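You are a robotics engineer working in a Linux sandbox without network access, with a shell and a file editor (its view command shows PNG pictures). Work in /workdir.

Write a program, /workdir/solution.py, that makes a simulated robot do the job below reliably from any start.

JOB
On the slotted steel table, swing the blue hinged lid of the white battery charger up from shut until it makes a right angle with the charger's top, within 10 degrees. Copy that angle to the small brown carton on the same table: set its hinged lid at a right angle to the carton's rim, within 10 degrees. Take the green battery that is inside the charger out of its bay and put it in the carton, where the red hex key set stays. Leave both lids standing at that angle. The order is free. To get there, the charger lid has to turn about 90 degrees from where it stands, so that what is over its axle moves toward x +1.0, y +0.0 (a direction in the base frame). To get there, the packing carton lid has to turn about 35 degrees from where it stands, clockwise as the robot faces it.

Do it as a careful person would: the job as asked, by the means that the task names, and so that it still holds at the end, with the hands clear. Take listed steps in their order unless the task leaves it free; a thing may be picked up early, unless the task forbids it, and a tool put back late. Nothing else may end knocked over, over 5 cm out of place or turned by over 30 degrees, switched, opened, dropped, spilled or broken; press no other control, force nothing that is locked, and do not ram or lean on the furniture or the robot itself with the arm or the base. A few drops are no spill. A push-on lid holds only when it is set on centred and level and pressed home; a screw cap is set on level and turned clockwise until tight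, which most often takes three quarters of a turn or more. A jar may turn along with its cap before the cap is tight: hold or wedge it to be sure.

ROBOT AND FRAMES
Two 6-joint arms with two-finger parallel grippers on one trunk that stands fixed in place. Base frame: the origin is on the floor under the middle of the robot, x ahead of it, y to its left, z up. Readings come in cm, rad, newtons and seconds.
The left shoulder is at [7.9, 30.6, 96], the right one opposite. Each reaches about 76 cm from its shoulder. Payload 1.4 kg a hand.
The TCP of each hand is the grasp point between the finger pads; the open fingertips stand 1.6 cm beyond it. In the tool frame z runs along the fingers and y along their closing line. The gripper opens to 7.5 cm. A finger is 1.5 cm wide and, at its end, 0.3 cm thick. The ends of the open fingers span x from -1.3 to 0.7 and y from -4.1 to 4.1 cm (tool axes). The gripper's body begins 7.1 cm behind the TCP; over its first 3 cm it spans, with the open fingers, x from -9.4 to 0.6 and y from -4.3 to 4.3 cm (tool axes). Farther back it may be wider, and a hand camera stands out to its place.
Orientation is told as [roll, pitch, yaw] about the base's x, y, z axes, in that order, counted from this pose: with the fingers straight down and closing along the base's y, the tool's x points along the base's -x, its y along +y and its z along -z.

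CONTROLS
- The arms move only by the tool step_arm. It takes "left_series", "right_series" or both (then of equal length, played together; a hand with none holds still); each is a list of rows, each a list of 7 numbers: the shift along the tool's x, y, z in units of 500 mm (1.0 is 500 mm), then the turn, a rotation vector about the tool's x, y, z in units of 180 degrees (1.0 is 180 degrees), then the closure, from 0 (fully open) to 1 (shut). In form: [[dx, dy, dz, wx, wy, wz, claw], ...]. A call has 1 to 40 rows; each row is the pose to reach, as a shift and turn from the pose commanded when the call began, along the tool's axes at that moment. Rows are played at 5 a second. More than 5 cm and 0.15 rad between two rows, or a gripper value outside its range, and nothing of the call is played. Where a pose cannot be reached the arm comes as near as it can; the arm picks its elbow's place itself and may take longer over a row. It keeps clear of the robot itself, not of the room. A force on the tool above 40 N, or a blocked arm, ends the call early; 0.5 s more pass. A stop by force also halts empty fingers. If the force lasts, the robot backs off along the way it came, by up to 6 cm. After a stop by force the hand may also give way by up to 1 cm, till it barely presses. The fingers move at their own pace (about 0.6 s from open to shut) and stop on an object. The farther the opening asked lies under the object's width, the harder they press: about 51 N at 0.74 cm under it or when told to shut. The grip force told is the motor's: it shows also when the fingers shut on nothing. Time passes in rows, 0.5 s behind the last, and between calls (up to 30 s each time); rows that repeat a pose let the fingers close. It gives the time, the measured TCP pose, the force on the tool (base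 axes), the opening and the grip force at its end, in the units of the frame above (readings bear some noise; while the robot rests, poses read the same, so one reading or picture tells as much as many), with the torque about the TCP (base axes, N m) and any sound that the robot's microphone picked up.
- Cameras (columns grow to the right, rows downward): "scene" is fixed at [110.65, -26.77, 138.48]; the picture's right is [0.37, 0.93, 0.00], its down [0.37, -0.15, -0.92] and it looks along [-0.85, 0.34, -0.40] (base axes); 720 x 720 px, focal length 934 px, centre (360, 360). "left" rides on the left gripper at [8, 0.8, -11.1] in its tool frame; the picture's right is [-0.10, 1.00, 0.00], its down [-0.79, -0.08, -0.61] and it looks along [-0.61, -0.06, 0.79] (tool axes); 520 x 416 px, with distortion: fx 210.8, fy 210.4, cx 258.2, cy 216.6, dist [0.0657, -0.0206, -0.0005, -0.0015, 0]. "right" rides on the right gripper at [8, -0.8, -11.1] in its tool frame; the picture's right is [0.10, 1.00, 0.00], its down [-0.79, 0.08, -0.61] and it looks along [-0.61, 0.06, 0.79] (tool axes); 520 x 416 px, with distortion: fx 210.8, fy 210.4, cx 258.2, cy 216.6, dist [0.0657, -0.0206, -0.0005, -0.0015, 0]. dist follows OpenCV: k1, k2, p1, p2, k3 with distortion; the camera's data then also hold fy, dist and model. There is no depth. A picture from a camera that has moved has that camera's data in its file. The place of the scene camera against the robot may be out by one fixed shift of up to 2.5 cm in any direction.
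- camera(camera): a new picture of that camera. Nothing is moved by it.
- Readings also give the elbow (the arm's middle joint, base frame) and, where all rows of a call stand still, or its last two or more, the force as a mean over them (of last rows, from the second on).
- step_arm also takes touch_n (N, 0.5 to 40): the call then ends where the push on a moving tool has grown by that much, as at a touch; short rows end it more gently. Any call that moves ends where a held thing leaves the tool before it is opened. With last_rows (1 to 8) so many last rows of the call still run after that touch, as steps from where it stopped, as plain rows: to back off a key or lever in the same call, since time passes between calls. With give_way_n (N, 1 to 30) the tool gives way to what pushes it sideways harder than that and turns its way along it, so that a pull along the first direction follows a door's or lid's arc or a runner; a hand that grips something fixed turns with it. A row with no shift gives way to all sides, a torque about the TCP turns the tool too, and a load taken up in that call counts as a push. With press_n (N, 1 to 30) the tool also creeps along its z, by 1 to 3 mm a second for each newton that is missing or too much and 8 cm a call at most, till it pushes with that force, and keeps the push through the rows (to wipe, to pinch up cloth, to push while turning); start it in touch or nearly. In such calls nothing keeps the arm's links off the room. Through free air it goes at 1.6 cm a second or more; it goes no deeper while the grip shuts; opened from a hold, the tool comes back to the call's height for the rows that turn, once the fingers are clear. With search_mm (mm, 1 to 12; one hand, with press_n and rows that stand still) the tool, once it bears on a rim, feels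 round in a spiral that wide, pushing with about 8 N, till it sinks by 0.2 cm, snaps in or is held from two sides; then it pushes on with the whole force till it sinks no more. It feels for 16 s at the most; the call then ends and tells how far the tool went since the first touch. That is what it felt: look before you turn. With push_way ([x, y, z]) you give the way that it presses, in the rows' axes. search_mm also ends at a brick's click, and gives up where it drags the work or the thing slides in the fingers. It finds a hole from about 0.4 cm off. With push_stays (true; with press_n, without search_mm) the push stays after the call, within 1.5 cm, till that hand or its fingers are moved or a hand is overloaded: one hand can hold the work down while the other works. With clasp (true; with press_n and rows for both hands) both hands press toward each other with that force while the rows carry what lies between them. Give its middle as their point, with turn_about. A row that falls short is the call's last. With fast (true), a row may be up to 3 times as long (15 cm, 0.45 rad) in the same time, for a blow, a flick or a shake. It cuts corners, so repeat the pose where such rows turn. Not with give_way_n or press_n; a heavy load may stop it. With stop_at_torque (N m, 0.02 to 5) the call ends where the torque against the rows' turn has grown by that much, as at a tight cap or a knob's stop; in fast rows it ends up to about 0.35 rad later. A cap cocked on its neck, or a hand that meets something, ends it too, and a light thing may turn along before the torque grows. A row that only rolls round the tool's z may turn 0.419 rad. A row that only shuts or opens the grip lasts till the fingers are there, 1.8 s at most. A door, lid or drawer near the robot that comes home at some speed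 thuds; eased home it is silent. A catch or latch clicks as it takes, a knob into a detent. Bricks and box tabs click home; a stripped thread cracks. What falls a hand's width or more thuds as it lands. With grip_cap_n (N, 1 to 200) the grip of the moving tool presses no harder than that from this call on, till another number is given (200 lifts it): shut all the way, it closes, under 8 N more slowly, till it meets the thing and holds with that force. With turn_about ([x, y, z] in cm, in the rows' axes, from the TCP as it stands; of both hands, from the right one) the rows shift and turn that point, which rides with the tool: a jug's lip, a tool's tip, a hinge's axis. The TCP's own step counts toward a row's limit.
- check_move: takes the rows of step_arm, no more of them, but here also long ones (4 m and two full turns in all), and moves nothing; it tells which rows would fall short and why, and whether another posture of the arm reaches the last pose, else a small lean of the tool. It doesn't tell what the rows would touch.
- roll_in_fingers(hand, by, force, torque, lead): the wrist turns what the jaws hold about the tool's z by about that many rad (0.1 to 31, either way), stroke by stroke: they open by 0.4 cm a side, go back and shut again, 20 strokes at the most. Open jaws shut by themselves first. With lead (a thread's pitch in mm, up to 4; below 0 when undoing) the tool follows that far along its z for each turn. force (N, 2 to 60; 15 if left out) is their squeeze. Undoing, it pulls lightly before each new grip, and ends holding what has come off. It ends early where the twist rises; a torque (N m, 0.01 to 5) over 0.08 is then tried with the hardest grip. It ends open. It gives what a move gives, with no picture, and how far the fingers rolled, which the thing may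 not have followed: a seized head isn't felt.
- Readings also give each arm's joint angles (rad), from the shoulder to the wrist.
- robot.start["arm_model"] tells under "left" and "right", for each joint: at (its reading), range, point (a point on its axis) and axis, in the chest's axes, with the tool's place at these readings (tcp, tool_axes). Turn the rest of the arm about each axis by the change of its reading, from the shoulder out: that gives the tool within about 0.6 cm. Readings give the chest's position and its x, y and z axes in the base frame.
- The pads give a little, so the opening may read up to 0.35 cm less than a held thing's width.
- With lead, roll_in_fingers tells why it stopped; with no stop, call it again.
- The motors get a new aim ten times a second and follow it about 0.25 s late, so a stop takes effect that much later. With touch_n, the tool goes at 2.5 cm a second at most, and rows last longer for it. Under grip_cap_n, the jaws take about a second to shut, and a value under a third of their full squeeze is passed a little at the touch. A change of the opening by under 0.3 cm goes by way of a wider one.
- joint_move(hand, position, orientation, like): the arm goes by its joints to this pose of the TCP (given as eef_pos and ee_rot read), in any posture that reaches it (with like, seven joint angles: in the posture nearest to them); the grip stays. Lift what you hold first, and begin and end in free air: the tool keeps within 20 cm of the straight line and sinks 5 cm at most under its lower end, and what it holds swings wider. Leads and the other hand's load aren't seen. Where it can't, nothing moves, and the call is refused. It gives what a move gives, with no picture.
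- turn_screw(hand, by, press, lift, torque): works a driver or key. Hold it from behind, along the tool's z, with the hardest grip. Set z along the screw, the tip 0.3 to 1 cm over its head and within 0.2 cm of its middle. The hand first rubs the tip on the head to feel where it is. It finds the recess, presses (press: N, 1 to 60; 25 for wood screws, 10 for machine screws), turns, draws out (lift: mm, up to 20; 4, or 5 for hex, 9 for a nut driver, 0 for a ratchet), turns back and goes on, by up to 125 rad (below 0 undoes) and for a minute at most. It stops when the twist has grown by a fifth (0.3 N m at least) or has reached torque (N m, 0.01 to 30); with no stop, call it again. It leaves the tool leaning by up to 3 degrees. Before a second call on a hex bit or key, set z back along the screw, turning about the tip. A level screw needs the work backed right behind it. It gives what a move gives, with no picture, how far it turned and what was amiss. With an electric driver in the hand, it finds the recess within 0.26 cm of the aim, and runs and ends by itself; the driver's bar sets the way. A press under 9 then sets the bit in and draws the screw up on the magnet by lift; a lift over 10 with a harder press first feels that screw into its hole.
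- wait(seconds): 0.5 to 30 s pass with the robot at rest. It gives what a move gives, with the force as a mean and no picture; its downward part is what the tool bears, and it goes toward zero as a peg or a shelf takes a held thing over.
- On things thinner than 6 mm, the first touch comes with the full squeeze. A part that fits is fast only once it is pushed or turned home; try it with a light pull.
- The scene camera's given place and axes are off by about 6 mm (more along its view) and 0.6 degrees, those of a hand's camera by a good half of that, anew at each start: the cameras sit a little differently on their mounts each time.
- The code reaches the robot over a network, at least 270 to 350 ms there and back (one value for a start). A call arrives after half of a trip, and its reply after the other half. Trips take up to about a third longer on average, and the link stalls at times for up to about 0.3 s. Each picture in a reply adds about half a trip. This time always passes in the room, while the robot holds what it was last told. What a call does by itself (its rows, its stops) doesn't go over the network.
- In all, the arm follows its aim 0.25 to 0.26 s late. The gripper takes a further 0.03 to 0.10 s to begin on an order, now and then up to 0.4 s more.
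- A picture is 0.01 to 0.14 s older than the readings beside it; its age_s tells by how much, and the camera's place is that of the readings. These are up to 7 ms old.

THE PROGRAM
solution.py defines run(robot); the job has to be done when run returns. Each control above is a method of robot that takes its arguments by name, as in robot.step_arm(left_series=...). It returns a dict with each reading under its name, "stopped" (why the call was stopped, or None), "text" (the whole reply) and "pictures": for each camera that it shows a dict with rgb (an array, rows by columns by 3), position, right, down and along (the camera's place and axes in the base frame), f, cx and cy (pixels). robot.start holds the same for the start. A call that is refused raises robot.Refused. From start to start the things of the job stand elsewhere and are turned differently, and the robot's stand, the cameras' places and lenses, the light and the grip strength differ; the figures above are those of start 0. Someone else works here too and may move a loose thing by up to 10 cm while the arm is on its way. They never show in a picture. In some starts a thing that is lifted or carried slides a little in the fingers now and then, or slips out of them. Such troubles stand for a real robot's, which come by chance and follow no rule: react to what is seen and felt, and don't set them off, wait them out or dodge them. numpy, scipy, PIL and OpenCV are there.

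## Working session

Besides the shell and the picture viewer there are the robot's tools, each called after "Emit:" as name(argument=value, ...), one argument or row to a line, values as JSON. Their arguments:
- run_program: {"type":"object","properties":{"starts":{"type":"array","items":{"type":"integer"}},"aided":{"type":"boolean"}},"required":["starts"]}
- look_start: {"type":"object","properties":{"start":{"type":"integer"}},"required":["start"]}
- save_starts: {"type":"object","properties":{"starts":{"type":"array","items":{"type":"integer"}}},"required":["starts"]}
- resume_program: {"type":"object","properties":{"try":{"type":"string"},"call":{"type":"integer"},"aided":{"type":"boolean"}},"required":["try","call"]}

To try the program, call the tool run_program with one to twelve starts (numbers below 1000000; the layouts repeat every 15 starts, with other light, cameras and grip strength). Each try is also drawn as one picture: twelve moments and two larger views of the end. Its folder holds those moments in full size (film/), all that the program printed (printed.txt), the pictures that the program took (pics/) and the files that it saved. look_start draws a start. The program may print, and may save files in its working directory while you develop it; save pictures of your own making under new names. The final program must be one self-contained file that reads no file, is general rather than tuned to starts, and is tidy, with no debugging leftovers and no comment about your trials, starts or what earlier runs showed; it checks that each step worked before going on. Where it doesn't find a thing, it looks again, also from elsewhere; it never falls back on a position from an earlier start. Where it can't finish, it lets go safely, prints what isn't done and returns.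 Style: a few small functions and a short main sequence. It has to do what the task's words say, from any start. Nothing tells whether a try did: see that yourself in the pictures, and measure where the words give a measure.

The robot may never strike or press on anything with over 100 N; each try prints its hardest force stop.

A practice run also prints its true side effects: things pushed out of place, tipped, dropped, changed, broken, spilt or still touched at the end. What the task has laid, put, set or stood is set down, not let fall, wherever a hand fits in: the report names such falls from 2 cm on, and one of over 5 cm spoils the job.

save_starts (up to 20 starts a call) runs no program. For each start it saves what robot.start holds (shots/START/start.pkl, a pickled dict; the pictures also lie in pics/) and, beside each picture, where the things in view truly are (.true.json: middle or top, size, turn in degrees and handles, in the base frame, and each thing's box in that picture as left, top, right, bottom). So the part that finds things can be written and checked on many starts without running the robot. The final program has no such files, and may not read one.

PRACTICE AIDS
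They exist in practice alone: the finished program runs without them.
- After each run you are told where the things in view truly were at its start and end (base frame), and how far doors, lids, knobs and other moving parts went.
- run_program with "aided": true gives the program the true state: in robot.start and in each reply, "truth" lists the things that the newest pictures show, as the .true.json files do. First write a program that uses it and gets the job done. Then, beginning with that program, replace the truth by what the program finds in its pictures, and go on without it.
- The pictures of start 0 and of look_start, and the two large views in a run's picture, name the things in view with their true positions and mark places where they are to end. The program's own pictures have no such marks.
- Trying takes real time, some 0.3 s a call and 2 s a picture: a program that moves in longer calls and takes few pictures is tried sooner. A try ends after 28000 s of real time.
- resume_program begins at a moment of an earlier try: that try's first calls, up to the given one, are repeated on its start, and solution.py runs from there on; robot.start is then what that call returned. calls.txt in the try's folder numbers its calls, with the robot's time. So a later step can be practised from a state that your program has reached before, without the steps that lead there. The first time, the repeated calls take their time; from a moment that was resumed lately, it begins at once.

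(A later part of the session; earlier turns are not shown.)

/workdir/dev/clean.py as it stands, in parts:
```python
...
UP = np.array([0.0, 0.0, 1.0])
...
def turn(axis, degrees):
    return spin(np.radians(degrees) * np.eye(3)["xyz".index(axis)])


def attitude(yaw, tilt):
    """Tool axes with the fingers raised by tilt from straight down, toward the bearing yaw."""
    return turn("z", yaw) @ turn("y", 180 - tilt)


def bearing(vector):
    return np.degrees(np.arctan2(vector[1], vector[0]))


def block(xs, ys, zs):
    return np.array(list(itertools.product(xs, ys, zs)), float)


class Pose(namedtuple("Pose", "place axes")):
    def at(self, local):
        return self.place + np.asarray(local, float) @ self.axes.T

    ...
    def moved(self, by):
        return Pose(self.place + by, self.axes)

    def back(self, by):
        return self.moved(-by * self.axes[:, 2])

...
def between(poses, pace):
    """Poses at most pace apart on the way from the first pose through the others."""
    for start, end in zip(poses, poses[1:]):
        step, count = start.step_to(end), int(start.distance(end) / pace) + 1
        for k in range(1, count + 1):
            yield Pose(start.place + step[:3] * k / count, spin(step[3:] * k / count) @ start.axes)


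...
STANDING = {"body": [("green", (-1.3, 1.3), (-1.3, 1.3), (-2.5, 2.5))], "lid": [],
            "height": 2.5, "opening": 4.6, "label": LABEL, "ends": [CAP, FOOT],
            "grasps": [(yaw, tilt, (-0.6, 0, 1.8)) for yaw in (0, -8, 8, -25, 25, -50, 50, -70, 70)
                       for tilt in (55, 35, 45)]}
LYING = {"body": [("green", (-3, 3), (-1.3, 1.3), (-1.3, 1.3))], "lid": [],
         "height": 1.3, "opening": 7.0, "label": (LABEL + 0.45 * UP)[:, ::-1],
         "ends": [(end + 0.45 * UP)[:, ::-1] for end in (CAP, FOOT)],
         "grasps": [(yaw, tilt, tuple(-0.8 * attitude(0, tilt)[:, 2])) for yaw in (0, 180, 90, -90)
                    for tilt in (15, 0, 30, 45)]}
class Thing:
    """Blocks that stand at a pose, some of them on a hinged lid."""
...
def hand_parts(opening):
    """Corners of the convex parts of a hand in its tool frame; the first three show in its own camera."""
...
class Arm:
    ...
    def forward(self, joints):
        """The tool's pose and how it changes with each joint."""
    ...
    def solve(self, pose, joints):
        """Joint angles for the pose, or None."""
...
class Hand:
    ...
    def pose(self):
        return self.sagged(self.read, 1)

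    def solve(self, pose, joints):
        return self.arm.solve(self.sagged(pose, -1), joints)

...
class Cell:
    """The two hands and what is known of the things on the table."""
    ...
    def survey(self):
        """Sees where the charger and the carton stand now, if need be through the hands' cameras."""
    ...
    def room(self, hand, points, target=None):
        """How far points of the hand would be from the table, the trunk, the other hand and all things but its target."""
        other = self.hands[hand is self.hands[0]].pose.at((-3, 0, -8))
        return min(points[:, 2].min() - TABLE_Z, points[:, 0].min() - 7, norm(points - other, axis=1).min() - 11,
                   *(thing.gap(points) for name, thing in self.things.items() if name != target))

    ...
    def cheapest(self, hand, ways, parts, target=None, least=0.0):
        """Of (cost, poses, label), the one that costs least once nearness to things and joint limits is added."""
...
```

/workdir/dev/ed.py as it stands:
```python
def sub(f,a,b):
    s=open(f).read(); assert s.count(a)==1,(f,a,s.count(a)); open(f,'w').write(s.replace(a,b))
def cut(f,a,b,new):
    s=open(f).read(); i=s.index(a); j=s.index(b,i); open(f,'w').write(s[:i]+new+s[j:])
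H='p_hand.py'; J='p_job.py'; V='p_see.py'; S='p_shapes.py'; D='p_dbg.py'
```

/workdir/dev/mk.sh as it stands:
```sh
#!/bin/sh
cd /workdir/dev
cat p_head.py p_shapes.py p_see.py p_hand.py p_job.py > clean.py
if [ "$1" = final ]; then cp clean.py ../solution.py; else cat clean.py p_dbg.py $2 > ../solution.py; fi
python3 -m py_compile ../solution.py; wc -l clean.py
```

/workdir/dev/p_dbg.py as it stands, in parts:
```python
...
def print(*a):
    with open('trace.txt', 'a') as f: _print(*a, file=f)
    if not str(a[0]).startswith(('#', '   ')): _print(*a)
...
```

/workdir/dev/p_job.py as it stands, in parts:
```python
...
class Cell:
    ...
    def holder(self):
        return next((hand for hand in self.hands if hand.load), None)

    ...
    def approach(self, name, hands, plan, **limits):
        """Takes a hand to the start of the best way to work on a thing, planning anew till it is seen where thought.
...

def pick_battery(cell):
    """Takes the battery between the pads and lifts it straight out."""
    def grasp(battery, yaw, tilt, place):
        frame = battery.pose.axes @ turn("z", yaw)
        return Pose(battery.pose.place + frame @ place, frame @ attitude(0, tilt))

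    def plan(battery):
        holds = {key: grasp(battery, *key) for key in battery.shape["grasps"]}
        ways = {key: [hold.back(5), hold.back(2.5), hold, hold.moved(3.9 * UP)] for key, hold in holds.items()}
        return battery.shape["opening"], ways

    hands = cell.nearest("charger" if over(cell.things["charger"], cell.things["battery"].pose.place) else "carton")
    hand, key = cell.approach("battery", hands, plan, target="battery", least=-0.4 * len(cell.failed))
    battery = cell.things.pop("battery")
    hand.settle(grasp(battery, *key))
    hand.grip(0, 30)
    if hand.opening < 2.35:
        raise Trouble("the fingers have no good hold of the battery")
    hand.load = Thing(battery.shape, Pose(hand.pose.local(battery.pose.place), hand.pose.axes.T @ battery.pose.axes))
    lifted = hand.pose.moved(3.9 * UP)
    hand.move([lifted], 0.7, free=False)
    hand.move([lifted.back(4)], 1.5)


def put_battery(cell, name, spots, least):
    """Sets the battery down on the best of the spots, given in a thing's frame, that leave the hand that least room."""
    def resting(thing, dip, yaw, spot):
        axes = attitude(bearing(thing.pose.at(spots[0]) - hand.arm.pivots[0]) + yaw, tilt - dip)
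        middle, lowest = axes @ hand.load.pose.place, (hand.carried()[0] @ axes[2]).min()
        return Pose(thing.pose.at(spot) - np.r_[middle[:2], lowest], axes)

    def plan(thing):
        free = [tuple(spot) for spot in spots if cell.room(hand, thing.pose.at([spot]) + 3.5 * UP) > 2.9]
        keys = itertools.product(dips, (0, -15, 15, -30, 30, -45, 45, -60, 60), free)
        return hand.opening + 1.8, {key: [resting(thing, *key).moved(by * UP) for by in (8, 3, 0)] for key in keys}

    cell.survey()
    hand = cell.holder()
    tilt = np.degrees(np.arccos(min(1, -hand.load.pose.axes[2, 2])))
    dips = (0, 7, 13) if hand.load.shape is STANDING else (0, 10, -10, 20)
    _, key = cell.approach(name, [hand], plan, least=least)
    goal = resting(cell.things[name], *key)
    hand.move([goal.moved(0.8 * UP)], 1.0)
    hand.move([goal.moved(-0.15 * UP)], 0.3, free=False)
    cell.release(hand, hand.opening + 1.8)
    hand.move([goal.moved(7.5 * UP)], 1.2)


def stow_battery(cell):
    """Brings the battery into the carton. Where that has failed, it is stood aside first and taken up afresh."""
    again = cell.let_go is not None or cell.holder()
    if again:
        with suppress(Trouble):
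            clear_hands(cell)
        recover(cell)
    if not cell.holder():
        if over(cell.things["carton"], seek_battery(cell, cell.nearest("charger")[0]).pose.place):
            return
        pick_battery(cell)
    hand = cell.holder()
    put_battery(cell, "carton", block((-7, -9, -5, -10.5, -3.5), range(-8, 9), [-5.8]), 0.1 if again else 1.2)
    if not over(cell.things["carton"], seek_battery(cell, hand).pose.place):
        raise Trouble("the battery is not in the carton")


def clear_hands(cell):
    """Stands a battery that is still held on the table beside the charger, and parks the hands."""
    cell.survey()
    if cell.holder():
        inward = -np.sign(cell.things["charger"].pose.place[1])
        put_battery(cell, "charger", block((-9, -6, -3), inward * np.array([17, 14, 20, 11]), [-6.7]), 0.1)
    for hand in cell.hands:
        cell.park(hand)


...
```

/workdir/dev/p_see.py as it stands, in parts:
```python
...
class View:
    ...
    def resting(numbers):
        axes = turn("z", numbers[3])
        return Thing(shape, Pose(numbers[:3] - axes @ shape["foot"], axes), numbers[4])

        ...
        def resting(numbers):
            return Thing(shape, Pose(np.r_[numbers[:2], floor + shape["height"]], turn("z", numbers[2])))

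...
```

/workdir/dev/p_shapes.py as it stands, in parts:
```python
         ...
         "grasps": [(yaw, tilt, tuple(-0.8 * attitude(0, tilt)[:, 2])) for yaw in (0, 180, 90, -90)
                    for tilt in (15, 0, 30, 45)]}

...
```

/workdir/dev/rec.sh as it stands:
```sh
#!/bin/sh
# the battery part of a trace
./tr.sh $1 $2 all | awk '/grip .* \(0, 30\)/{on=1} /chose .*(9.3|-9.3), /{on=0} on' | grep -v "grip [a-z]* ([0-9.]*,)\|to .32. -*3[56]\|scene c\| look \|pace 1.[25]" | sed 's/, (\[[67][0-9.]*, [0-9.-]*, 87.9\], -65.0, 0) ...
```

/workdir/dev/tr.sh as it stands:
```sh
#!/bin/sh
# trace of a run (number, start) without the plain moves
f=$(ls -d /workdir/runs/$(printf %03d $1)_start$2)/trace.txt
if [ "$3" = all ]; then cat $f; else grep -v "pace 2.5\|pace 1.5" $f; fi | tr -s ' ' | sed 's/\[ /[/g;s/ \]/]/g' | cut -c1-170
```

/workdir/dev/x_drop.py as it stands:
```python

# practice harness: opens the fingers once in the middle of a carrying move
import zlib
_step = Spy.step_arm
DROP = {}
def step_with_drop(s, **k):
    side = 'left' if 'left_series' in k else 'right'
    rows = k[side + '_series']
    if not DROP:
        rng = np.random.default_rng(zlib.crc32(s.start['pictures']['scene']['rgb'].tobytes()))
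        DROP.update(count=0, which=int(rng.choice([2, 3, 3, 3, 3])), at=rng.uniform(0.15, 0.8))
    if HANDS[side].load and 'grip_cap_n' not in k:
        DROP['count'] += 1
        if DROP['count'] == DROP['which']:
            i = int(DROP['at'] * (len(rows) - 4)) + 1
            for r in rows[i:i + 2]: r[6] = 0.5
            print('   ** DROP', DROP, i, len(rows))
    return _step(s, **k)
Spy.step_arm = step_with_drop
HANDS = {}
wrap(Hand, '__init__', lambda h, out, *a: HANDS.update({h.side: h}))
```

View /tmp/m.png

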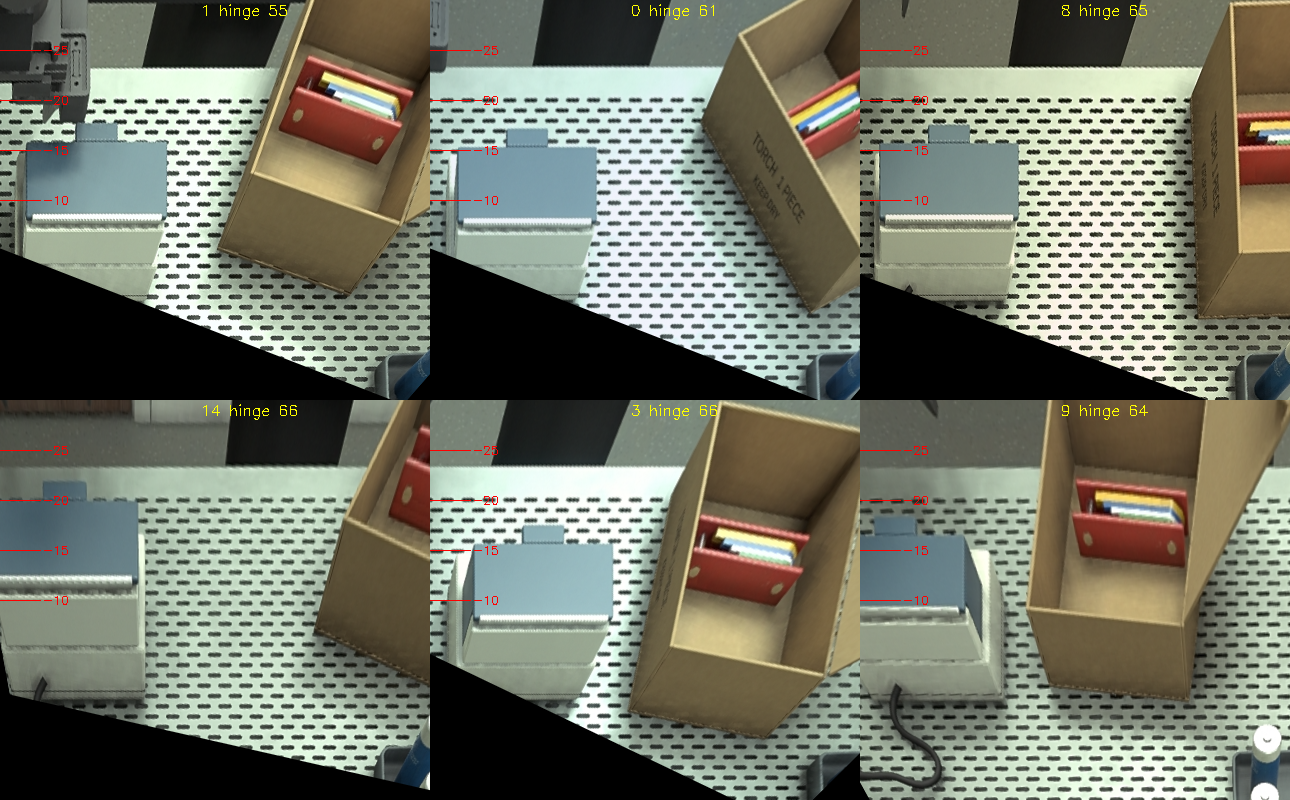

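```bash
cd /workdir/dev; cat > t17.py <<'E'
import pickle, sys
from clean import *
np.set_printoptions(precision=0, suppress=True, linewidth=200)
class R:
    def __init__(s, st): s.start = st
    def camera(s, camera): return {'pictures': s.start['pictures']}
def make(s):
    st = pickle.load(open(f'/workdir/shots/{s}/start.pkl','rb'))
    c = Cell(R(st)); c.survey()
    ch = c.things['charger']; c.things['charger'] = Thing(ch.shape, ch.pose, 90)
    for h in c.hands:
        sh = h.arm.pivots[0,1]
        rest = Pose(np.array([32, 1.2*sh, 103]), attitude(-25*np.sign(sh), 40))
        h.lean = np.radians([0, 2.0, 0])
        j = h.joints
        for p in between([h.pose, rest], 3): j = h.solve(p, j)
        h.joints = j; h.read = h.arm.forward(j)[0]
    return c
def grasp(battery, yaw, tilt, place):
    frame = battery.pose.axes @ turn("z", yaw)
    return Pose(battery.pose.place + frame @ place, frame @ attitude(0, tilt))
def pick_cost(c, hand, battery):
    holds = {key: grasp(battery, *key) for key in battery.shape["grasps"]}
    ways = [(0, [hold.back(5), hold.back(2.5), hold, hold.moved(3.9 * UP)], key) for key, hold in holds.items()]
    return c.cheapest(hand, ways, hand_parts(battery.shape['opening']), least=-0.4)[0]
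if __name__ == '__main__':
  for s in map(int, sys.argv[1:]):
    c = make(s); ch = c.things['charger']
    print('layout', s, 'hinge', ch.pose.place, 'rows x=-15..-3, cols y=8..23; standing | lying')
    for x in (-15,-12,-9,-6,-3):
        row = []
        for shape in (STANDING, LYING):
            for y in (8, 11,14,17,20,23):
                p = ch.pose.at((x,y,-6.7))
                if c.room(c.hands[0], p[None]+3.5*UP) < 2.9: row.append(np.nan); continue
                yaw = 0 if shape is STANDING else bearing(p - c.hands[0].arm.pivots[0])
                row.append(pick_cost(c, c.hands[1], Thing(shape, Pose(p+shape['height']*UP, turn('z', yaw)))))
        print(x, ' '.join(f'{v:4.0f}' for v in row[:6]), ' | ', ' '.join(f'{v:4.0f}' for v in row[6:]))
E
time python3 t17.py 0 2 8 10 12 13 14; grep -l "chose right (.*, ((-[369].0), (1[147].0\|20.0)" /workdir/runs/02*/trace.txt | sed 's/.*start//; s/.trace.txt//' | awk '{print $1%15}' | sort -n | uniq -c
```

```text
layout 0 hinge [ 61. -16.  92.] rows x=-15..-3, cols y=8..23; standing | lying
-15    0    0    1  nan  nan  nan  |    87   80   73  nan  nan  nan
-12  nan    0    0   71  nan  nan  |   nan   69   79  192  nan  nan
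-9  nan    3    0    3  202  nan  |   nan  inf   64   73  287  nan
-6  nan   13    0    0   41  nan  |   nan  inf  inf   70  125  nan
-3  nan   34    3    3    3  130  |   nan  inf  inf  inf  291  309
layout 2 hinge [ 61. -16.  92.] rows x=-15..-3, cols y=8..23; standing | lying
-15    0    0    0    0    0   14  |    63   63   63   58   57  126
-12  nan    0    0    0    0    9  |   nan   66   77   64   59  101
-9  nan    2    0    0    0    4  |   nan  122  116   69   63   89
-6  nan    4    0    0    0    2  |   nan  370  inf   94   64   80
-3  nan   14    0    0    0    1  |   nan  356  331  inf  inf   83
layout 8 hinge [ 65. -22.  92.] rows x=-15..-3, cols y=8..23; standing | lying
-15    0    0    0    0    6  nan  |   370  410  345  104  309  nan
-12  nan    2    0    0    6  nan  |   nan  421  430  395  289  nan
-9  nan   13    3    1    7  nan  |   nan  inf  inf  inf  inf  nan
-6  nan   16   16   13   13  nan  |   nan  inf  inf  inf  inf  nan
-3  nan  inf  214   17   31  nan  |   nan  inf  inf  inf  inf  nan
layout 10 hinge [ 64. -17.  92.] rows x=-15..-3, cols y=8..23; standing | lying
-15    0    0    0    0   88  nan  |   308  107   95   67  219  nan
-12  nan    0    0    4  nan  nan  |   nan  inf  130  115  nan  nan
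-9  nan    3    0   48  nan  nan  |   nan  inf  inf  inf  nan  nan
-6  nan    7    5  nan  nan  169  |   nan  inf  inf  nan  nan  inf
-3  nan   14   19  nan  nan  nan  |   nan  inf  inf  nan  nan  nan
layout 12 hinge [ 55. -22.  92.] rows x=-15..-3, cols y=8..23; standing | lying
-15    0    0    0    0    0    1  |    61   61   61   56   56   57
-12  nan    0    0    0    0   33  |   nan   61   67   65   78  114
-9  nan    2    0    0    0  nan  |   nan   71   95  106   78  nan
-6  nan    4    0    0   19  nan  |   nan  412  114  168  123  nan
-3  nan   13    0    0  nan  nan  |   nan  426  324  152  nan  nan
layout 13 hinge [ 59. -22.  92.] rows x=-15..-3, cols y=8..23; standing | lying
-15    0    0    0    0   16  nan  |    77  100  109   94  117  nan
-12  nan    0    0    0  102  nan  |   nan  124   94  237  250  nan
-9  nan    3    0    5  nan  nan  |   nan  358  171  337  nan  nan
-6  nan    5    0   39  nan  nan  |   nan  283  inf  inf  nan  nan
-3  nan   14   14   64  nan  nan  |   nan  inf   78  161  nan  nan
layout 14 hinge [ 66. -27.  92.] rows x=-15..-3, cols y=8..23; standing | lying
-15   13    7    1    0    0   18  |   inf  inf  413  inf  inf  430
-12  nan   14   13    0    1  nan  |   nan  inf  inf  inf  inf  nan
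-9  nan   93   14   13   29  nan  |   nan  inf  inf  inf  inf  nan
-6  nan  inf  inf   26  136  nan  |   nan  inf  inf  inf  inf  nan
-3  nan  inf  inf  inf  233  303  |   nan  inf  inf  inf  inf  inf
      2 0
      2 2
      2 8
      1 10
real	2m31.011s
user	2m25.747s
sys	0m0.801s
```

```bash
cd /workdir/dev; python3 - <<'E'
from ed import *
sub(J, '''def pick_battery(cell):
    """Takes the battery between the pads and lifts it straight out."""''', '''def pick_battery(cell, giver):
    """Takes the battery between the pads of a hand other than the giver, and lifts it straight out."""''')
sub(J, '''    hand, key = cell.approach("battery", hands, plan, target="battery", least=-0.4 * len(cell.failed))
''', '''    hands = [hand for hand in hands if hand is not giver]
    hand, key = cell.approach("battery", hands, plan, target="battery", least=-0.4 * len(cell.failed))
''')
sub(J, '''    def resting(thing, dip, yaw, spot):
        axes = attitude(bearing(thing.pose.at(spots[0]) - hand.arm.pivots[0]) + yaw, tilt - dip)''', '''    def resting(thing, tilt, yaw, spot):
        axes = attitude(bearing(thing.pose.at(spots[0]) - hand.arm.pivots[0]) + yaw, tilt)''')
sub(J, "keys = itertools.product(dips, (0", "keys = itertools.product(tilts, (0")
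sub(J, '''    tilt = np.degrees(np.arccos(min(1, -hand.load.pose.axes[2, 2])))
    dips = (0, 7, 13) if hand.load.shape is STANDING else (0, 10, -10, 20)
''', '''    held = np.degrees(np.arccos(min(1, -hand.load.pose.axes[2, 2])))
    tilts = (held, held - 7, held - 13) if hand.load.shape is STANDING else (held, 30, 15, 45)
''')
sub(J, '''    """Brings the battery into the carton. Where that has failed, it is stood aside first and taken up afresh."""
    again = cell.let_go is not None or cell.holder()
''', '''    """Brings the battery into the carton. A hand that has failed in that sets it aside first, for the other one."""
    giver = cell.holder()
    again = giver or cell.let_go is not None
''')
sub(J, "        pick_battery(cell)\n", "        pick_battery(cell, giver)\n")
sub(J, '''    """Stands a battery that is still held on the table beside the charger, and parks the hands."""
    cell.survey()
    if cell.holder():
        inward = -np.sign(cell.things["charger"].pose.place[1])
        put_battery(cell, "charger", block((-9, -6, -3), inward * np.array([17, 14, 20, 11]), [-6.7]), 0.1)
''', '''    """Sets a battery that is still held on the table by the charger, where both hands reach, and parks the hands."""
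    cell.survey()
    if cell.holder():
        xs = (-10, -13, -7) if cell.holder().load.shape is STANDING else (-15,)
        ys = -np.sign(cell.things["charger"].pose.place[1]) * np.array([17, 14, 20, 11, 8, 5])
        put_battery(cell, "charger", block(xs, ys, [-6.7]), 0.1)
''')
sub(S, "for tilt in (15, 0, 30, 45)]}", "for tilt in (30, 15, 45, 0)]}")
E
./mk.sh dev x_drop.py
```

```text
1006 clean.py
```

Emit:
run_program(
  starts=[405,413,415,420,422,428],
  aided=true,
)

```text
start 405: the program ran to its end; ended at 345 s after 97 calls; force stops 0; side effects: none; picture: runs/026_start405/film.png
truly, at the start (base frame, cm): charger lid middle [56.0, -17.0, 91.2], turned to 0.1 degrees (shut 0.0, open 105.0); packing carton lid middle [43.0, 23.1, 97.6], turned to 125.0 degrees (shut 0.0, open 125.0); packing carton middle [48.6, 13.2, 88.0], turned 30.0 degrees; battery charger middle [55.2, -17.0, 88.2], turned -90.0 degrees; battery charger cord middle [67.9, -20.9, 86.5]; hex key set middle [45.6, 11.5, 86.7], turned -60.0 degrees; alkaline battery middle [69.3, 20.8, 87.9], turned -140.0 degrees; alkaline battery middle [69.3, 15.1, 87.9], turned -115.0 degrees; battery tray middle [74.5, 18.0, 85.8], turned -88.0 degrees; limit switch roller lever middle [79.3, 56.6, 87.6], turned to -0.0 degrees (shut 0.0, open 9.0); rechargeable battery middle [74.5, 14.9, 87.9], turned -65.0 degrees
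truly, at the end (base frame, cm): charger lid middle [59.3, -17.0, 95.8], turned to 89.2 degrees (shut 0.0, open 105.0); packing carton lid middle [44.5, 20.3, 98.9], turned to 91.3 degrees (shut 0.0, open 125.0); rechargeable battery middle [49.5, 14.8, 86.6], turned 13.0 degrees; packing carton middle [47.7, 14.0, 88.0], turned 27.0 degrees; hex key set middle [44.7, 12.3, 86.7], turned -63.0 degrees; second sprung charger contact middle [59.5, -20.0, 95.7], slid to -0.0 (shut 0.0, open 0.2); battery charger middle [55.2, -16.9, 88.2], turned -91.0 degrees; first sprung charger contact middle [59.6, -14.0, 95.7], slid to -0.0 (shut 0.0, open 0.2); battery charger cord middle [67.8, -20.9, 86.5]; alkaline battery middle [69.3, 20.8, 87.9], turned -140.0 degrees; alkaline battery middle [69.3, 15.1, 87.9], turned -115.0 degrees
truly, parts that move: charger lid turns from 0 (shut) to 105 (open) degrees: 0.1 at the start, 0.1 to 89.2 on the way, 89.2 at the end; packing carton lid turns from 0 (shut) to 125 (open) degrees: 125 at the start, 91.3 to 125 on the way, 91.3 at the end; limit switch roller lever turns from 0 (shut) to 9 (open) degrees: -0 at the start, -0 to -0 on the way, -0 at the end; second sprung charger contact slides from 0 (shut) to 2 (open) mm: -0 at the start, -0 to -0 on the way, -0 at the end; first sprung charger contact slides from 0 (shut) to 2 (open) mm: -0 at the start, -0 to -0 on the way, -0 at the end
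stow_battery: the right hand has lost the battery
Done: standing the charger's lid upright
Done: standing the carton's lid upright
Done: putting the battery in the carton
Done: clearing the hands

start 413: the program ran to its end; ended at 409 s after 110 calls; force stops 0; side effects: none; picture: runs/026_start413/film.png
truly, at the start (base frame, cm): charger lid middle [61.0, -22.0, 91.2], turned to 0.1 degrees (shut 0.0, open 105.0); packing carton lid middle [55.4, 21.5, 97.6], turned to 125.0 degrees (shut 0.0, open 125.0); packing carton middle [55.8, 10.1, 88.0], turned 2.0 degrees; battery charger middle [60.2, -22.0, 88.2], turned -90.0 degrees; hex key set middle [52.3, 10.0, 86.7], turned -88.0 degrees; battery charger cord middle [72.9, -25.9, 86.5]; alkaline battery middle [74.3, 15.8, 87.9], turned -140.0 degrees; alkaline battery middle [74.3, 10.1, 87.9], turned -115.0 degrees; battery charger plug middle [82.9, -30.0, 87.1], turned -90.0 degrees; battery tray middle [79.5, 13.0, 85.8], turned -88.0 degrees; rechargeable battery middle [79.5, 9.9, 87.9], turned -65.0 degrees
truly, at the end (base frame, cm): charger lid middle [64.4, -22.0, 95.8], turned to 90.2 degrees (shut 0.0, open 105.0); packing carton lid middle [55.6, 17.3, 98.9], turned to 92.4 degrees (shut 0.0, open 125.0); rechargeable battery middle [57.8, 10.4, 86.6], turned -3.0 degrees; packing carton middle [55.8, 10.1, 88.0], turned 2.0 degrees; second sprung charger contact middle [64.6, -25.0, 95.8], slid to -0.0 (shut 0.0, open 0.2); battery charger middle [60.2, -22.0, 88.2], turned -90.0 degrees; hex key set middle [52.3, 10.0, 86.7], turned -88.0 degrees; first sprung charger contact middle [64.7, -19.0, 95.8], slid to -0.0 (shut 0.0, open 0.2)
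truly, parts that move: charger lid turns from 0 (shut) to 105 (open) degrees: 0.1 at the start, 0 to 90.3 on the way, 90.2 at the end; packing carton lid turns from 0 (shut) to 125 (open) degrees: 125 at the start, 92.4 to 125 on the way, 92.4 at the end; second sprung charger contact slides from 0 (shut) to 2 (open) mm: -0 at the start, -0 to -0 on the way, -0 at the end; first sprung charger contact slides from 0 (shut) to 2 (open) mm: -0 at the start, -0 to -0 on the way, -0 at the end
stow_battery: there is no room or reach for the hand
stow_battery: there is no room or reach for the hand
Done: standing the charger's lid upright
Done: standing the carton's lid upright
Done: putting the battery in the carton
Done: clearing the hands

start 415: the program ran to its end; ended at 409 s after 131 calls; force stops 0; side effects: none; picture: runs/026_start415/film.png
truly, at the start (base frame, cm): charger lid middle [61.0, -17.0, 91.2], turned to 0.1 degrees (shut 0.0, open 105.0); packing carton lid middle [58.3, 22.6, 97.6], turned to 125.0 degrees (shut 0.0, open 125.0); packing carton middle [53.7, 12.2, 88.0], turned -24.0 degrees; battery charger middle [60.2, -17.0, 88.2], turned -90.0 degrees; hex key set middle [50.5, 13.6, 86.7], turned -114.0 degrees; battery charger cord middle [72.9, -20.9, 86.5]; battery charger plug middle [82.9, -25.0, 87.1], turned -90.0 degrees; alkaline battery middle [74.3, 20.8, 87.9], turned -140.0 degrees
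truly, at the end (base frame, cm): charger lid middle [64.4, -17.0, 95.8], turned to 89.5 degrees (shut 0.0, open 105.0); packing carton lid middle [56.5, 18.6, 98.9], turned to 90.4 degrees (shut 0.0, open 125.0); rechargeable battery middle [58.5, 10.3, 86.6], turned -112.0 degrees; packing carton middle [53.7, 12.2, 88.0], turned -24.0 degrees; hex key set middle [50.5, 13.6, 86.7], turned -114.0 degrees; second sprung charger contact middle [64.6, -20.0, 95.7], slid to -0.0 (shut 0.0, open 0.2); battery charger middle [60.2, -17.0, 88.2], turned -90.0 degrees; first sprung charger contact middle [64.6, -14.0, 95.7], slid to -0.0 (shut 0.0, open 0.2); battery charger cord middle [72.8, -20.9, 86.5]
truly, parts that move: charger lid turns from 0 (shut) to 105 (open) degrees: 0.1 at the start, 0.1 to 89.6 on the way, 89.5 at the end; packing carton lid turns from 0 (shut) to 125 (open) degrees: 125 at the start, 90.4 to 125 on the way, 90.4 at the end; first sprung charger contact slides from 0 (shut) to 2 (open) mm: -0 at the start, -0 to -0 on the way, -0 at the end; second sprung charger contact slides from 0 (shut) to 2 (open) mm: -0 at the start, -0 to -0 on the way, -0 at the end
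stow_battery: the right hand has lost the battery
stow_battery: the right hand stopped short (stopped in row 6 (right hand): the held thing left the tool; the commanded pose is now the measured one)
stow_battery: there is no room or reach for the hand
Done: standing the charger's lid upright
Done: standing the carton's lid upright
Done: putting the battery in the carton
Done: clearing the hands

start 420: the program ran to its end; ended at 420 s after 121 calls; force stops 0; side effects: none; picture: runs/026_start420/film.png
truly, at the start (base frame, cm): charger lid middle [56.0, -17.0, 91.2], turned to 0.1 degrees (shut 0.0, open 105.0); packing carton lid middle [43.0, 23.1, 97.6], turned to 125.0 degrees (shut 0.0, open 125.0); packing carton middle [48.6, 13.2, 88.0], turned 30.0 degrees; battery charger middle [55.2, -17.0, 88.2], turned -90.0 degrees; battery charger cord middle [67.9, -20.9, 86.5]; hex key set middle [45.6, 11.5, 86.7], turned -60.0 degrees; alkaline battery middle [69.3, 20.8, 87.9], turned -140.0 degrees; alkaline battery middle [69.3, 15.1, 87.9], turned -115.0 degrees; battery tray middle [74.5, 18.0, 85.8], turned -88.0 degrees; limit switch roller lever middle [79.3, 56.6, 87.6], turned to -0.0 degrees (shut 0.0, open 9.0); rechargeable battery middle [74.5, 14.9, 87.9], turned -65.0 degrees
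truly, at the end (base frame, cm): charger lid middle [59.4, -17.0, 95.8], turned to 90.1 degrees (shut 0.0, open 105.0); packing carton lid middle [44.2, 20.9, 98.9], turned to 90.9 degrees (shut 0.0, open 125.0); rechargeable battery middle [48.5, 15.2, 86.6], turned -79.0 degrees; packing carton middle [47.0, 14.5, 88.0], turned 24.0 degrees; hex key set middle [43.9, 13.0, 86.7], turned -66.0 degrees; second sprung charger contact middle [59.6, -20.0, 95.8], slid to -0.0 (shut 0.0, open 0.2); battery charger middle [55.2, -17.0, 88.2], turned -91.0 degrees; first sprung charger contact middle [59.6, -14.0, 95.8], slid to -0.0 (shut 0.0, open 0.2); battery charger cord middle [67.8, -20.9, 86.5]; alkaline battery middle [69.3, 20.8, 87.9], turned -140.0 degrees; alkaline battery middle [69.3, 15.1, 87.9], turned -115.0 degrees
truly, parts that move: charger lid turns from 0 (shut) to 105 (open) degrees: 0.1 at the start, 0.1 to 90.1 on the way, 90.1 at the end; packing carton lid turns from 0 (shut) to 125 (open) degrees: 125 at the start, 90.9 to 125 on the way, 90.9 at the end; limit switch roller lever turns from 0 (shut) to 9 (open) degrees: -0 at the start, -0 to -0 on the way, -0 at the end; second sprung charger contact slides from 0 (shut) to 2 (open) mm: -0 at the start, -0 to -0 on the way, -0 at the end; first sprung charger contact slides from 0 (shut) to 2 (open) mm: -0 at the start, -0 to -0 on the way, -0 at the end
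stow_battery: there is no room or reach for the hand
stow_battery: there is no room or reach for the hand
stow_battery: the right hand stopped short (stopped in row 9 (right hand): the held thing left the tool; the commanded pose is now the measured one)
Done: standing the charger's lid upright
Done: standing the carton's lid upright
Done: putting the battery in the carton
Done: clearing the hands

start 422: the program ran to its end; ended at 299 s after 99 calls; force stops 0; side effects: none; picture: runs/026_start422/film.png
truly, at the start (base frame, cm): charger lid middle [56.0, -17.0, 91.2], turned to 0.1 degrees (shut 0.0, open 105.0); packing carton lid middle [49.6, 29.1, 97.6], turned to 125.0 degrees (shut 0.0, open 125.0); packing carton middle [50.5, 17.7, 88.0], turned 4.0 degrees; battery charger middle [55.2, -17.0, 88.2], turned -90.0 degrees; hex key set middle [47.0, 17.4, 86.7], turned -86.0 degrees; battery charger cord middle [67.9, -20.9, 86.5]; alkaline battery middle [69.3, 20.8, 87.9], turned -140.0 degrees; alkaline battery middle [69.3, 15.1, 87.9], turned -115.0 degrees; battery tray middle [74.5, 18.0, 85.8], turned -88.0 degrees; limit switch roller lever middle [79.3, 56.6, 87.6], turned to -0.0 degrees (shut 0.0, open 9.0); rechargeable battery middle [74.5, 14.9, 87.9], turned -65.0 degrees
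truly, at the end (base frame, cm): charger lid middle [59.3, -17.0, 95.8], turned to 88.9 degrees (shut 0.0, open 105.0); packing carton lid middle [50.0, 24.5, 98.9], turned to 89.0 degrees (shut 0.0, open 125.0); rechargeable battery middle [52.9, 18.0, 87.8], turned -28.0 degrees; packing carton middle [50.6, 17.7, 88.0], turned 4.0 degrees; hex key set middle [47.1, 17.4, 86.7], turned -86.0 degrees; second sprung charger contact middle [59.6, -20.0, 95.7], slid to -0.0 (shut 0.0, open 0.2); battery charger middle [55.2, -17.0, 88.2], turned -89.0 degrees; first sprung charger contact middle [59.5, -14.0, 95.7], slid to -0.0 (shut 0.0, open 0.2); battery charger cord middle [67.9, -20.9, 86.5]; alkaline battery middle [69.3, 20.8, 87.9], turned -140.0 degrees; alkaline battery middle [69.3, 15.1, 87.9], turned -115.0 degrees
truly, parts that move: charger lid turns from 0 (shut) to 105 (open) degrees: 0.1 at the start, 0.1 to 90.2 on the way, 88.9 at the end; packing carton lid turns from 0 (shut) to 125 (open) degrees: 125 at the start, 89 to 125 on the way, 89 at the end; limit switch roller lever turns from 0 (shut) to 9 (open) degrees: -0 at the start, -0 to -0 on the way, -0 at the end; second sprung charger contact slides from 0 (shut) to 2 (open) mm: -0 at the start, -0 to -0 on the way, -0 at the end; first sprung charger contact slides from 0 (shut) to 2 (open) mm: -0 at the start, -0 to -0 on the way, -0 at the end
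stow_battery: the right hand has lost the battery
Done: standing the charger's lid upright
Done: standing the carton's lid upright
Done: putting the battery in the carton
Done: clearing the hands

start 428: the program ran to its end; ended at 547 s after 155 calls; force stops 0; side effects: none; picture: runs/026_start428/film.png
truly, at the start (base frame, cm): charger lid middle [61.0, -22.0, 91.2], turned to 0.1 degrees (shut 0.0, open 105.0); packing carton lid middle [55.4, 21.5, 97.6], turned to 125.0 degrees (shut 0.0, open 125.0); packing carton middle [55.8, 10.1, 88.0], turned 2.0 degrees; battery charger middle [60.2, -22.0, 88.2], turned -90.0 degrees; hex key set middle [52.3, 10.0, 86.7], turned -88.0 degrees; battery charger cord middle [72.9, -25.9, 86.5]; alkaline battery middle [74.3, 15.8, 87.9], turned -140.0 degrees; alkaline battery middle [74.3, 10.1, 87.9], turned -115.0 degrees; battery charger plug middle [82.9, -30.0, 87.1], turned -90.0 degrees; battery tray middle [79.5, 13.0, 85.8], turned -88.0 degrees; rechargeable battery middle [79.5, 9.9, 87.9], turned -65.0 degrees
truly, at the end (base frame, cm): charger lid middle [64.8, -22.9, 95.8], turned to 91.2 degrees (shut 0.0, open 105.0); packing carton lid middle [55.6, 17.4, 98.9], turned to 92.7 degrees (shut 0.0, open 125.0); rechargeable battery middle [57.0, 10.2, 86.6], turned 88.0 degrees; packing carton middle [55.8, 10.1, 88.0], turned 2.0 degrees; battery charger middle [60.6, -23.6, 88.2], turned -80.0 degrees; second sprung charger contact middle [65.6, -25.8, 95.8], slid to -0.0 (shut 0.0, open 0.2); hex key set middle [52.3, 10.0, 86.7], turned -88.0 degrees; first sprung charger contact middle [64.6, -19.9, 95.8], slid to -0.0 (shut 0.0, open 0.2)
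truly, parts that move: charger lid turns from 0 (shut) to 105 (open) degrees: 0.1 at the start, 0 to 105 on the way, 91.2 at the end; packing carton lid turns from 0 (shut) to 125 (open) degrees: 125 at the start, 92.7 to 125 on the way, 92.7 at the end; second sprung charger contact slides from 0 (shut) to 2 (open) mm: -0 at the start, -0 to -0 on the way, -0 at the end; first sprung charger contact slides from 0 (shut) to 2 (open) mm: -0 at the start, -0 to -0 on the way, -0 at the end
stow_battery: the right hand has lost the battery
stow_battery: the fingers have no good hold of the battery
stow_battery: there is no room or reach for the hand
Done: standing the charger's lid upright
Done: standing the carton's lid upright
Done: putting the battery in the carton
Done: clearing the hands
```

```bash
cd /workdir/dev; ./rec.sh 26 428 | cut -c1-200
```

```text
#46 grip right (0, 30) -> 2.52 29.5
#47 move right pace 0.7 to [60.38 -18.54 94.52] err [-0.29 -0.11 -0.4] F [-0.6, 0.2, -3.6] open 2.52
 ** DROP {'count': 2, 'which': 2, 'at': 0.7861635473310402} 2 6
stow_battery: the right hand has lost the battery
#49 grip right (0, 30) -> 0.02 0.0
#51 move right pace 1.0 to [53.6 -18.48 99.15] err [-0.03 0.17 0.33] F [4.3, 0.1, 0.2] open 2.55
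#55 right battery [62.61 -17.8 91.2] standing | true [([61.3, -19.0, 90.8], -93.0, 58)]
 chose right (8, 55, (-0.6, 0, 1.8))
#57 move right pace 2.5 to [57.96 -18.45 95.87] err [-0.24 0.02 -0.29] F [-4.9, -2.3, -0.3] open 4.6
#58 right battery [63.63 -17.96 91.26] standing | true [([61.3, -19.0, 90.8], -93.0, 58)]
#59 move right pace 1.0 to [63.03 -18.04 93.06] err [-0.18 0.25 -0.07] F [-6.0, -1.3, 0.3] open 4.6
#60 move right pace 1.0 to [63.03 -18.04 93.06] err [-0.09 0.18 -0.09] F [-6.3, -0.9, 0.1] open 4.57
#61 move right pace 1.0 to [63.03 -18.04 93.06] err [-0.1 0.12 -0.08] F [3.5, 1.7, 1.4] open 4.57
#62 grip right (0, 30) -> 0.23 28.2
stow_battery: the fingers have no good hold of the battery
#64 move right pace 1.0 to [59.68 -18.66 95.57] err [0.14 0.14 -0.] F [4.6, 1.2, -0.2] open 2.73
#68 right battery [59.43 -19.51 89.96] lying 90 | true [([59.4, -19.2, 89.9], -171.0, 90)]
 chose right (-90, 45, ((-0.5656854249492381), (-0.0), (0.565685424949238)))
#70 move right pace 2.5 to [55.33 -19.51 94.06] err [0.26 -0.21 -0.13] F [-3.8, -0.6, -0.5] open 6.99
#71 right battery [59.24 -19.03 90.04] lying 100 | true [([59.4, -19.2, 89.9], -171.0, 90)]
 chose right (-90, 45, ((-0.5656854249492381), (-0.0), (0.565685424949238)))
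#72 move right pace 2.5 to [55.2 -19.74 94.15] err [0.02 0.23 0.13] F [0.7, 0.9, 1.5] open 6.99
#73 right battery [59.29 -19.15 90.04] lying 105 | true [([59.4, -19.2, 89.9], -171.0, 90)]
 chose right (-90, 45, ((-0.5656854249492381), (-0.0), (0.565685424949238)))
#74 move right pace 2.5 to [55.33 -20.21 94.15] err [-0.19 -0.02 -0.27] F [-0.7, 0.2, 0.5] open 6.99
#75 right battery [59.4 -19.23 90.04] lying 100 | true [([59.4, -19.2, 89.9], -171.0, 90)]
#76 move right pace 1.0 to [58.84 -19.33 90.6] err [-0.22 0.07 -0.18] F [-4.0, -1.3, 0.8] open 6.99
#77 move right pace 1.0 to [58.84 -19.33 90.6] err [0.1 0.06 0.02] F [-4.9, -1.2, 0.1] open 6.99
#78 grip right (0, 30) -> 4.94 29.7
#79 move right pace 0.7 to [59.05 -19.17 94.61] err [-0.33 -0.12 -1.02] F [-0.1, 0.1, -2.7] open 4.94
stow_battery: there is no room or reach for the hand
#82 grip right (0, 30) -> 4.94 29.0
 chose right (15, 0, ((-15.0), (8.0), (-6.7)))
#85 move right pace 2.5 to [48.19 -17.62 95.57] err [-0.06 -0.19 -0.02] F [-3.7, -1.4, -2.1] open 4.94
#86 rightyaw 9.8 angle 93.7 merit 26 | true [65.3 -22.8 91.7] yaw 10.0 angle 100.6
#87 move right pace 1.0 to [48.9 -16.72 88.3] err [-0.07 -0.13 -0.07] F [0.3, -0.4, 0.2] open 4.94
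#88 move right pace 0.3 to [48.9 -16.72 87.35] err [-0.13 0.01 -0.21] F [1.3, 0.4, 1.6] open 4.94
#93 right battery [49.96 -17.65 86.4] lying 112 | true [([49.6, -17.1, 86.3], 29.0, 90)]
 chose left (180, 45, ((-0.5656854249492381), (-0.0), (0.565685424949238)))
#95 move left pace 2.5 to [48.4 -13.86 90.5] err [0.38 0.21 0.24] F [-5.7, 5.3, -0.4] open 7.0
#96 left battery [50.79 -17.26 86.4] lying 120 | true [([49.6, -17.1, 86.3], 29.0, 90)]
 chose left (180, 45, ((-0.5656854249492381), (-0.0), (0.565685424949238)))
#97 move left pace 2.5 to [48.74 -13.71 90.5] err [0.14 -0.07 -0.46] F [5.4, -3.1, -0.7] open 7.0
#98 left battery [50.97 -17.09 86.4] lying 118 | true [([49.6, -17.1, 86.3], 29.0, 90)]
#99 move left pace 1.0 to [50.71 -16.59 86.97] err [0.11 -0.03 0.14] F [-6.0, 4.9, -0.6] open 7.0
#100 move left pace 1.0 to [50.71 -16.59 86.97] err [0.21 -0.15 0.21] F [1.6, -2.0, -0.7] open 7.0
#101 move left pace 1.0 to [50.71 -16.59 86.97] err [-0.12 -0. -0.19] F [1.7, -0.8, -0.5] open 7.0
#102 grip left (0, 30) -> 2.48 28.7
#103 move left pace 0.7 to [50.55 -16.78 91.15] err [0.04 -0.11 0.45] F [1.0, -0.4, 1.5] open 2.48
 chose left (30, 15, ((-7.0), (-2.0), (-5.8)))
#106 move left pace 2.5 to [56.91 9.93 96.24] err [0.02 0.03 0.35] F [-4.9, 1.6, -2.4] open 2.48
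#107 left carton [57.22 17.8 91.05] yaw 92.9 angle 124.1 merit 60 | true [55.6 17.1 91.1] yaw 92.0 angle 125.0 keys [2.2 6.2]
 chose left (30, 15, ((-7.0), (-1.0), (-5.8)))
#108 move left pace 2.5 to [58.32 10.64 96.23] err [-0.01 -0.02 -0.78] F [3.1, -0.7, -1.5] open 2.47
#109 left carton [57. 17.85 91.06] yaw 93.0 angle 124.3 merit 57 | true [55.6 17.1 91.1] yaw 92.0 angle 125.0 keys [2.35 6.35]
#110 move left pace 1.0 to [58.12 10.7 89.05] err [-0.19 0.24 0.22] F [-7.7, 2.9, -3.6] open 2.47
#111 move left pace 0.3 to [58.12 10.7 88.1] err [0.16 0.06 0.73] F [-0.4, 0.3, 0.6] open 2.47
#114 left battery [57.56 10.67 87.73] standing | true [([57.0, 10.2, 86.6], 88.0, 90)]
```

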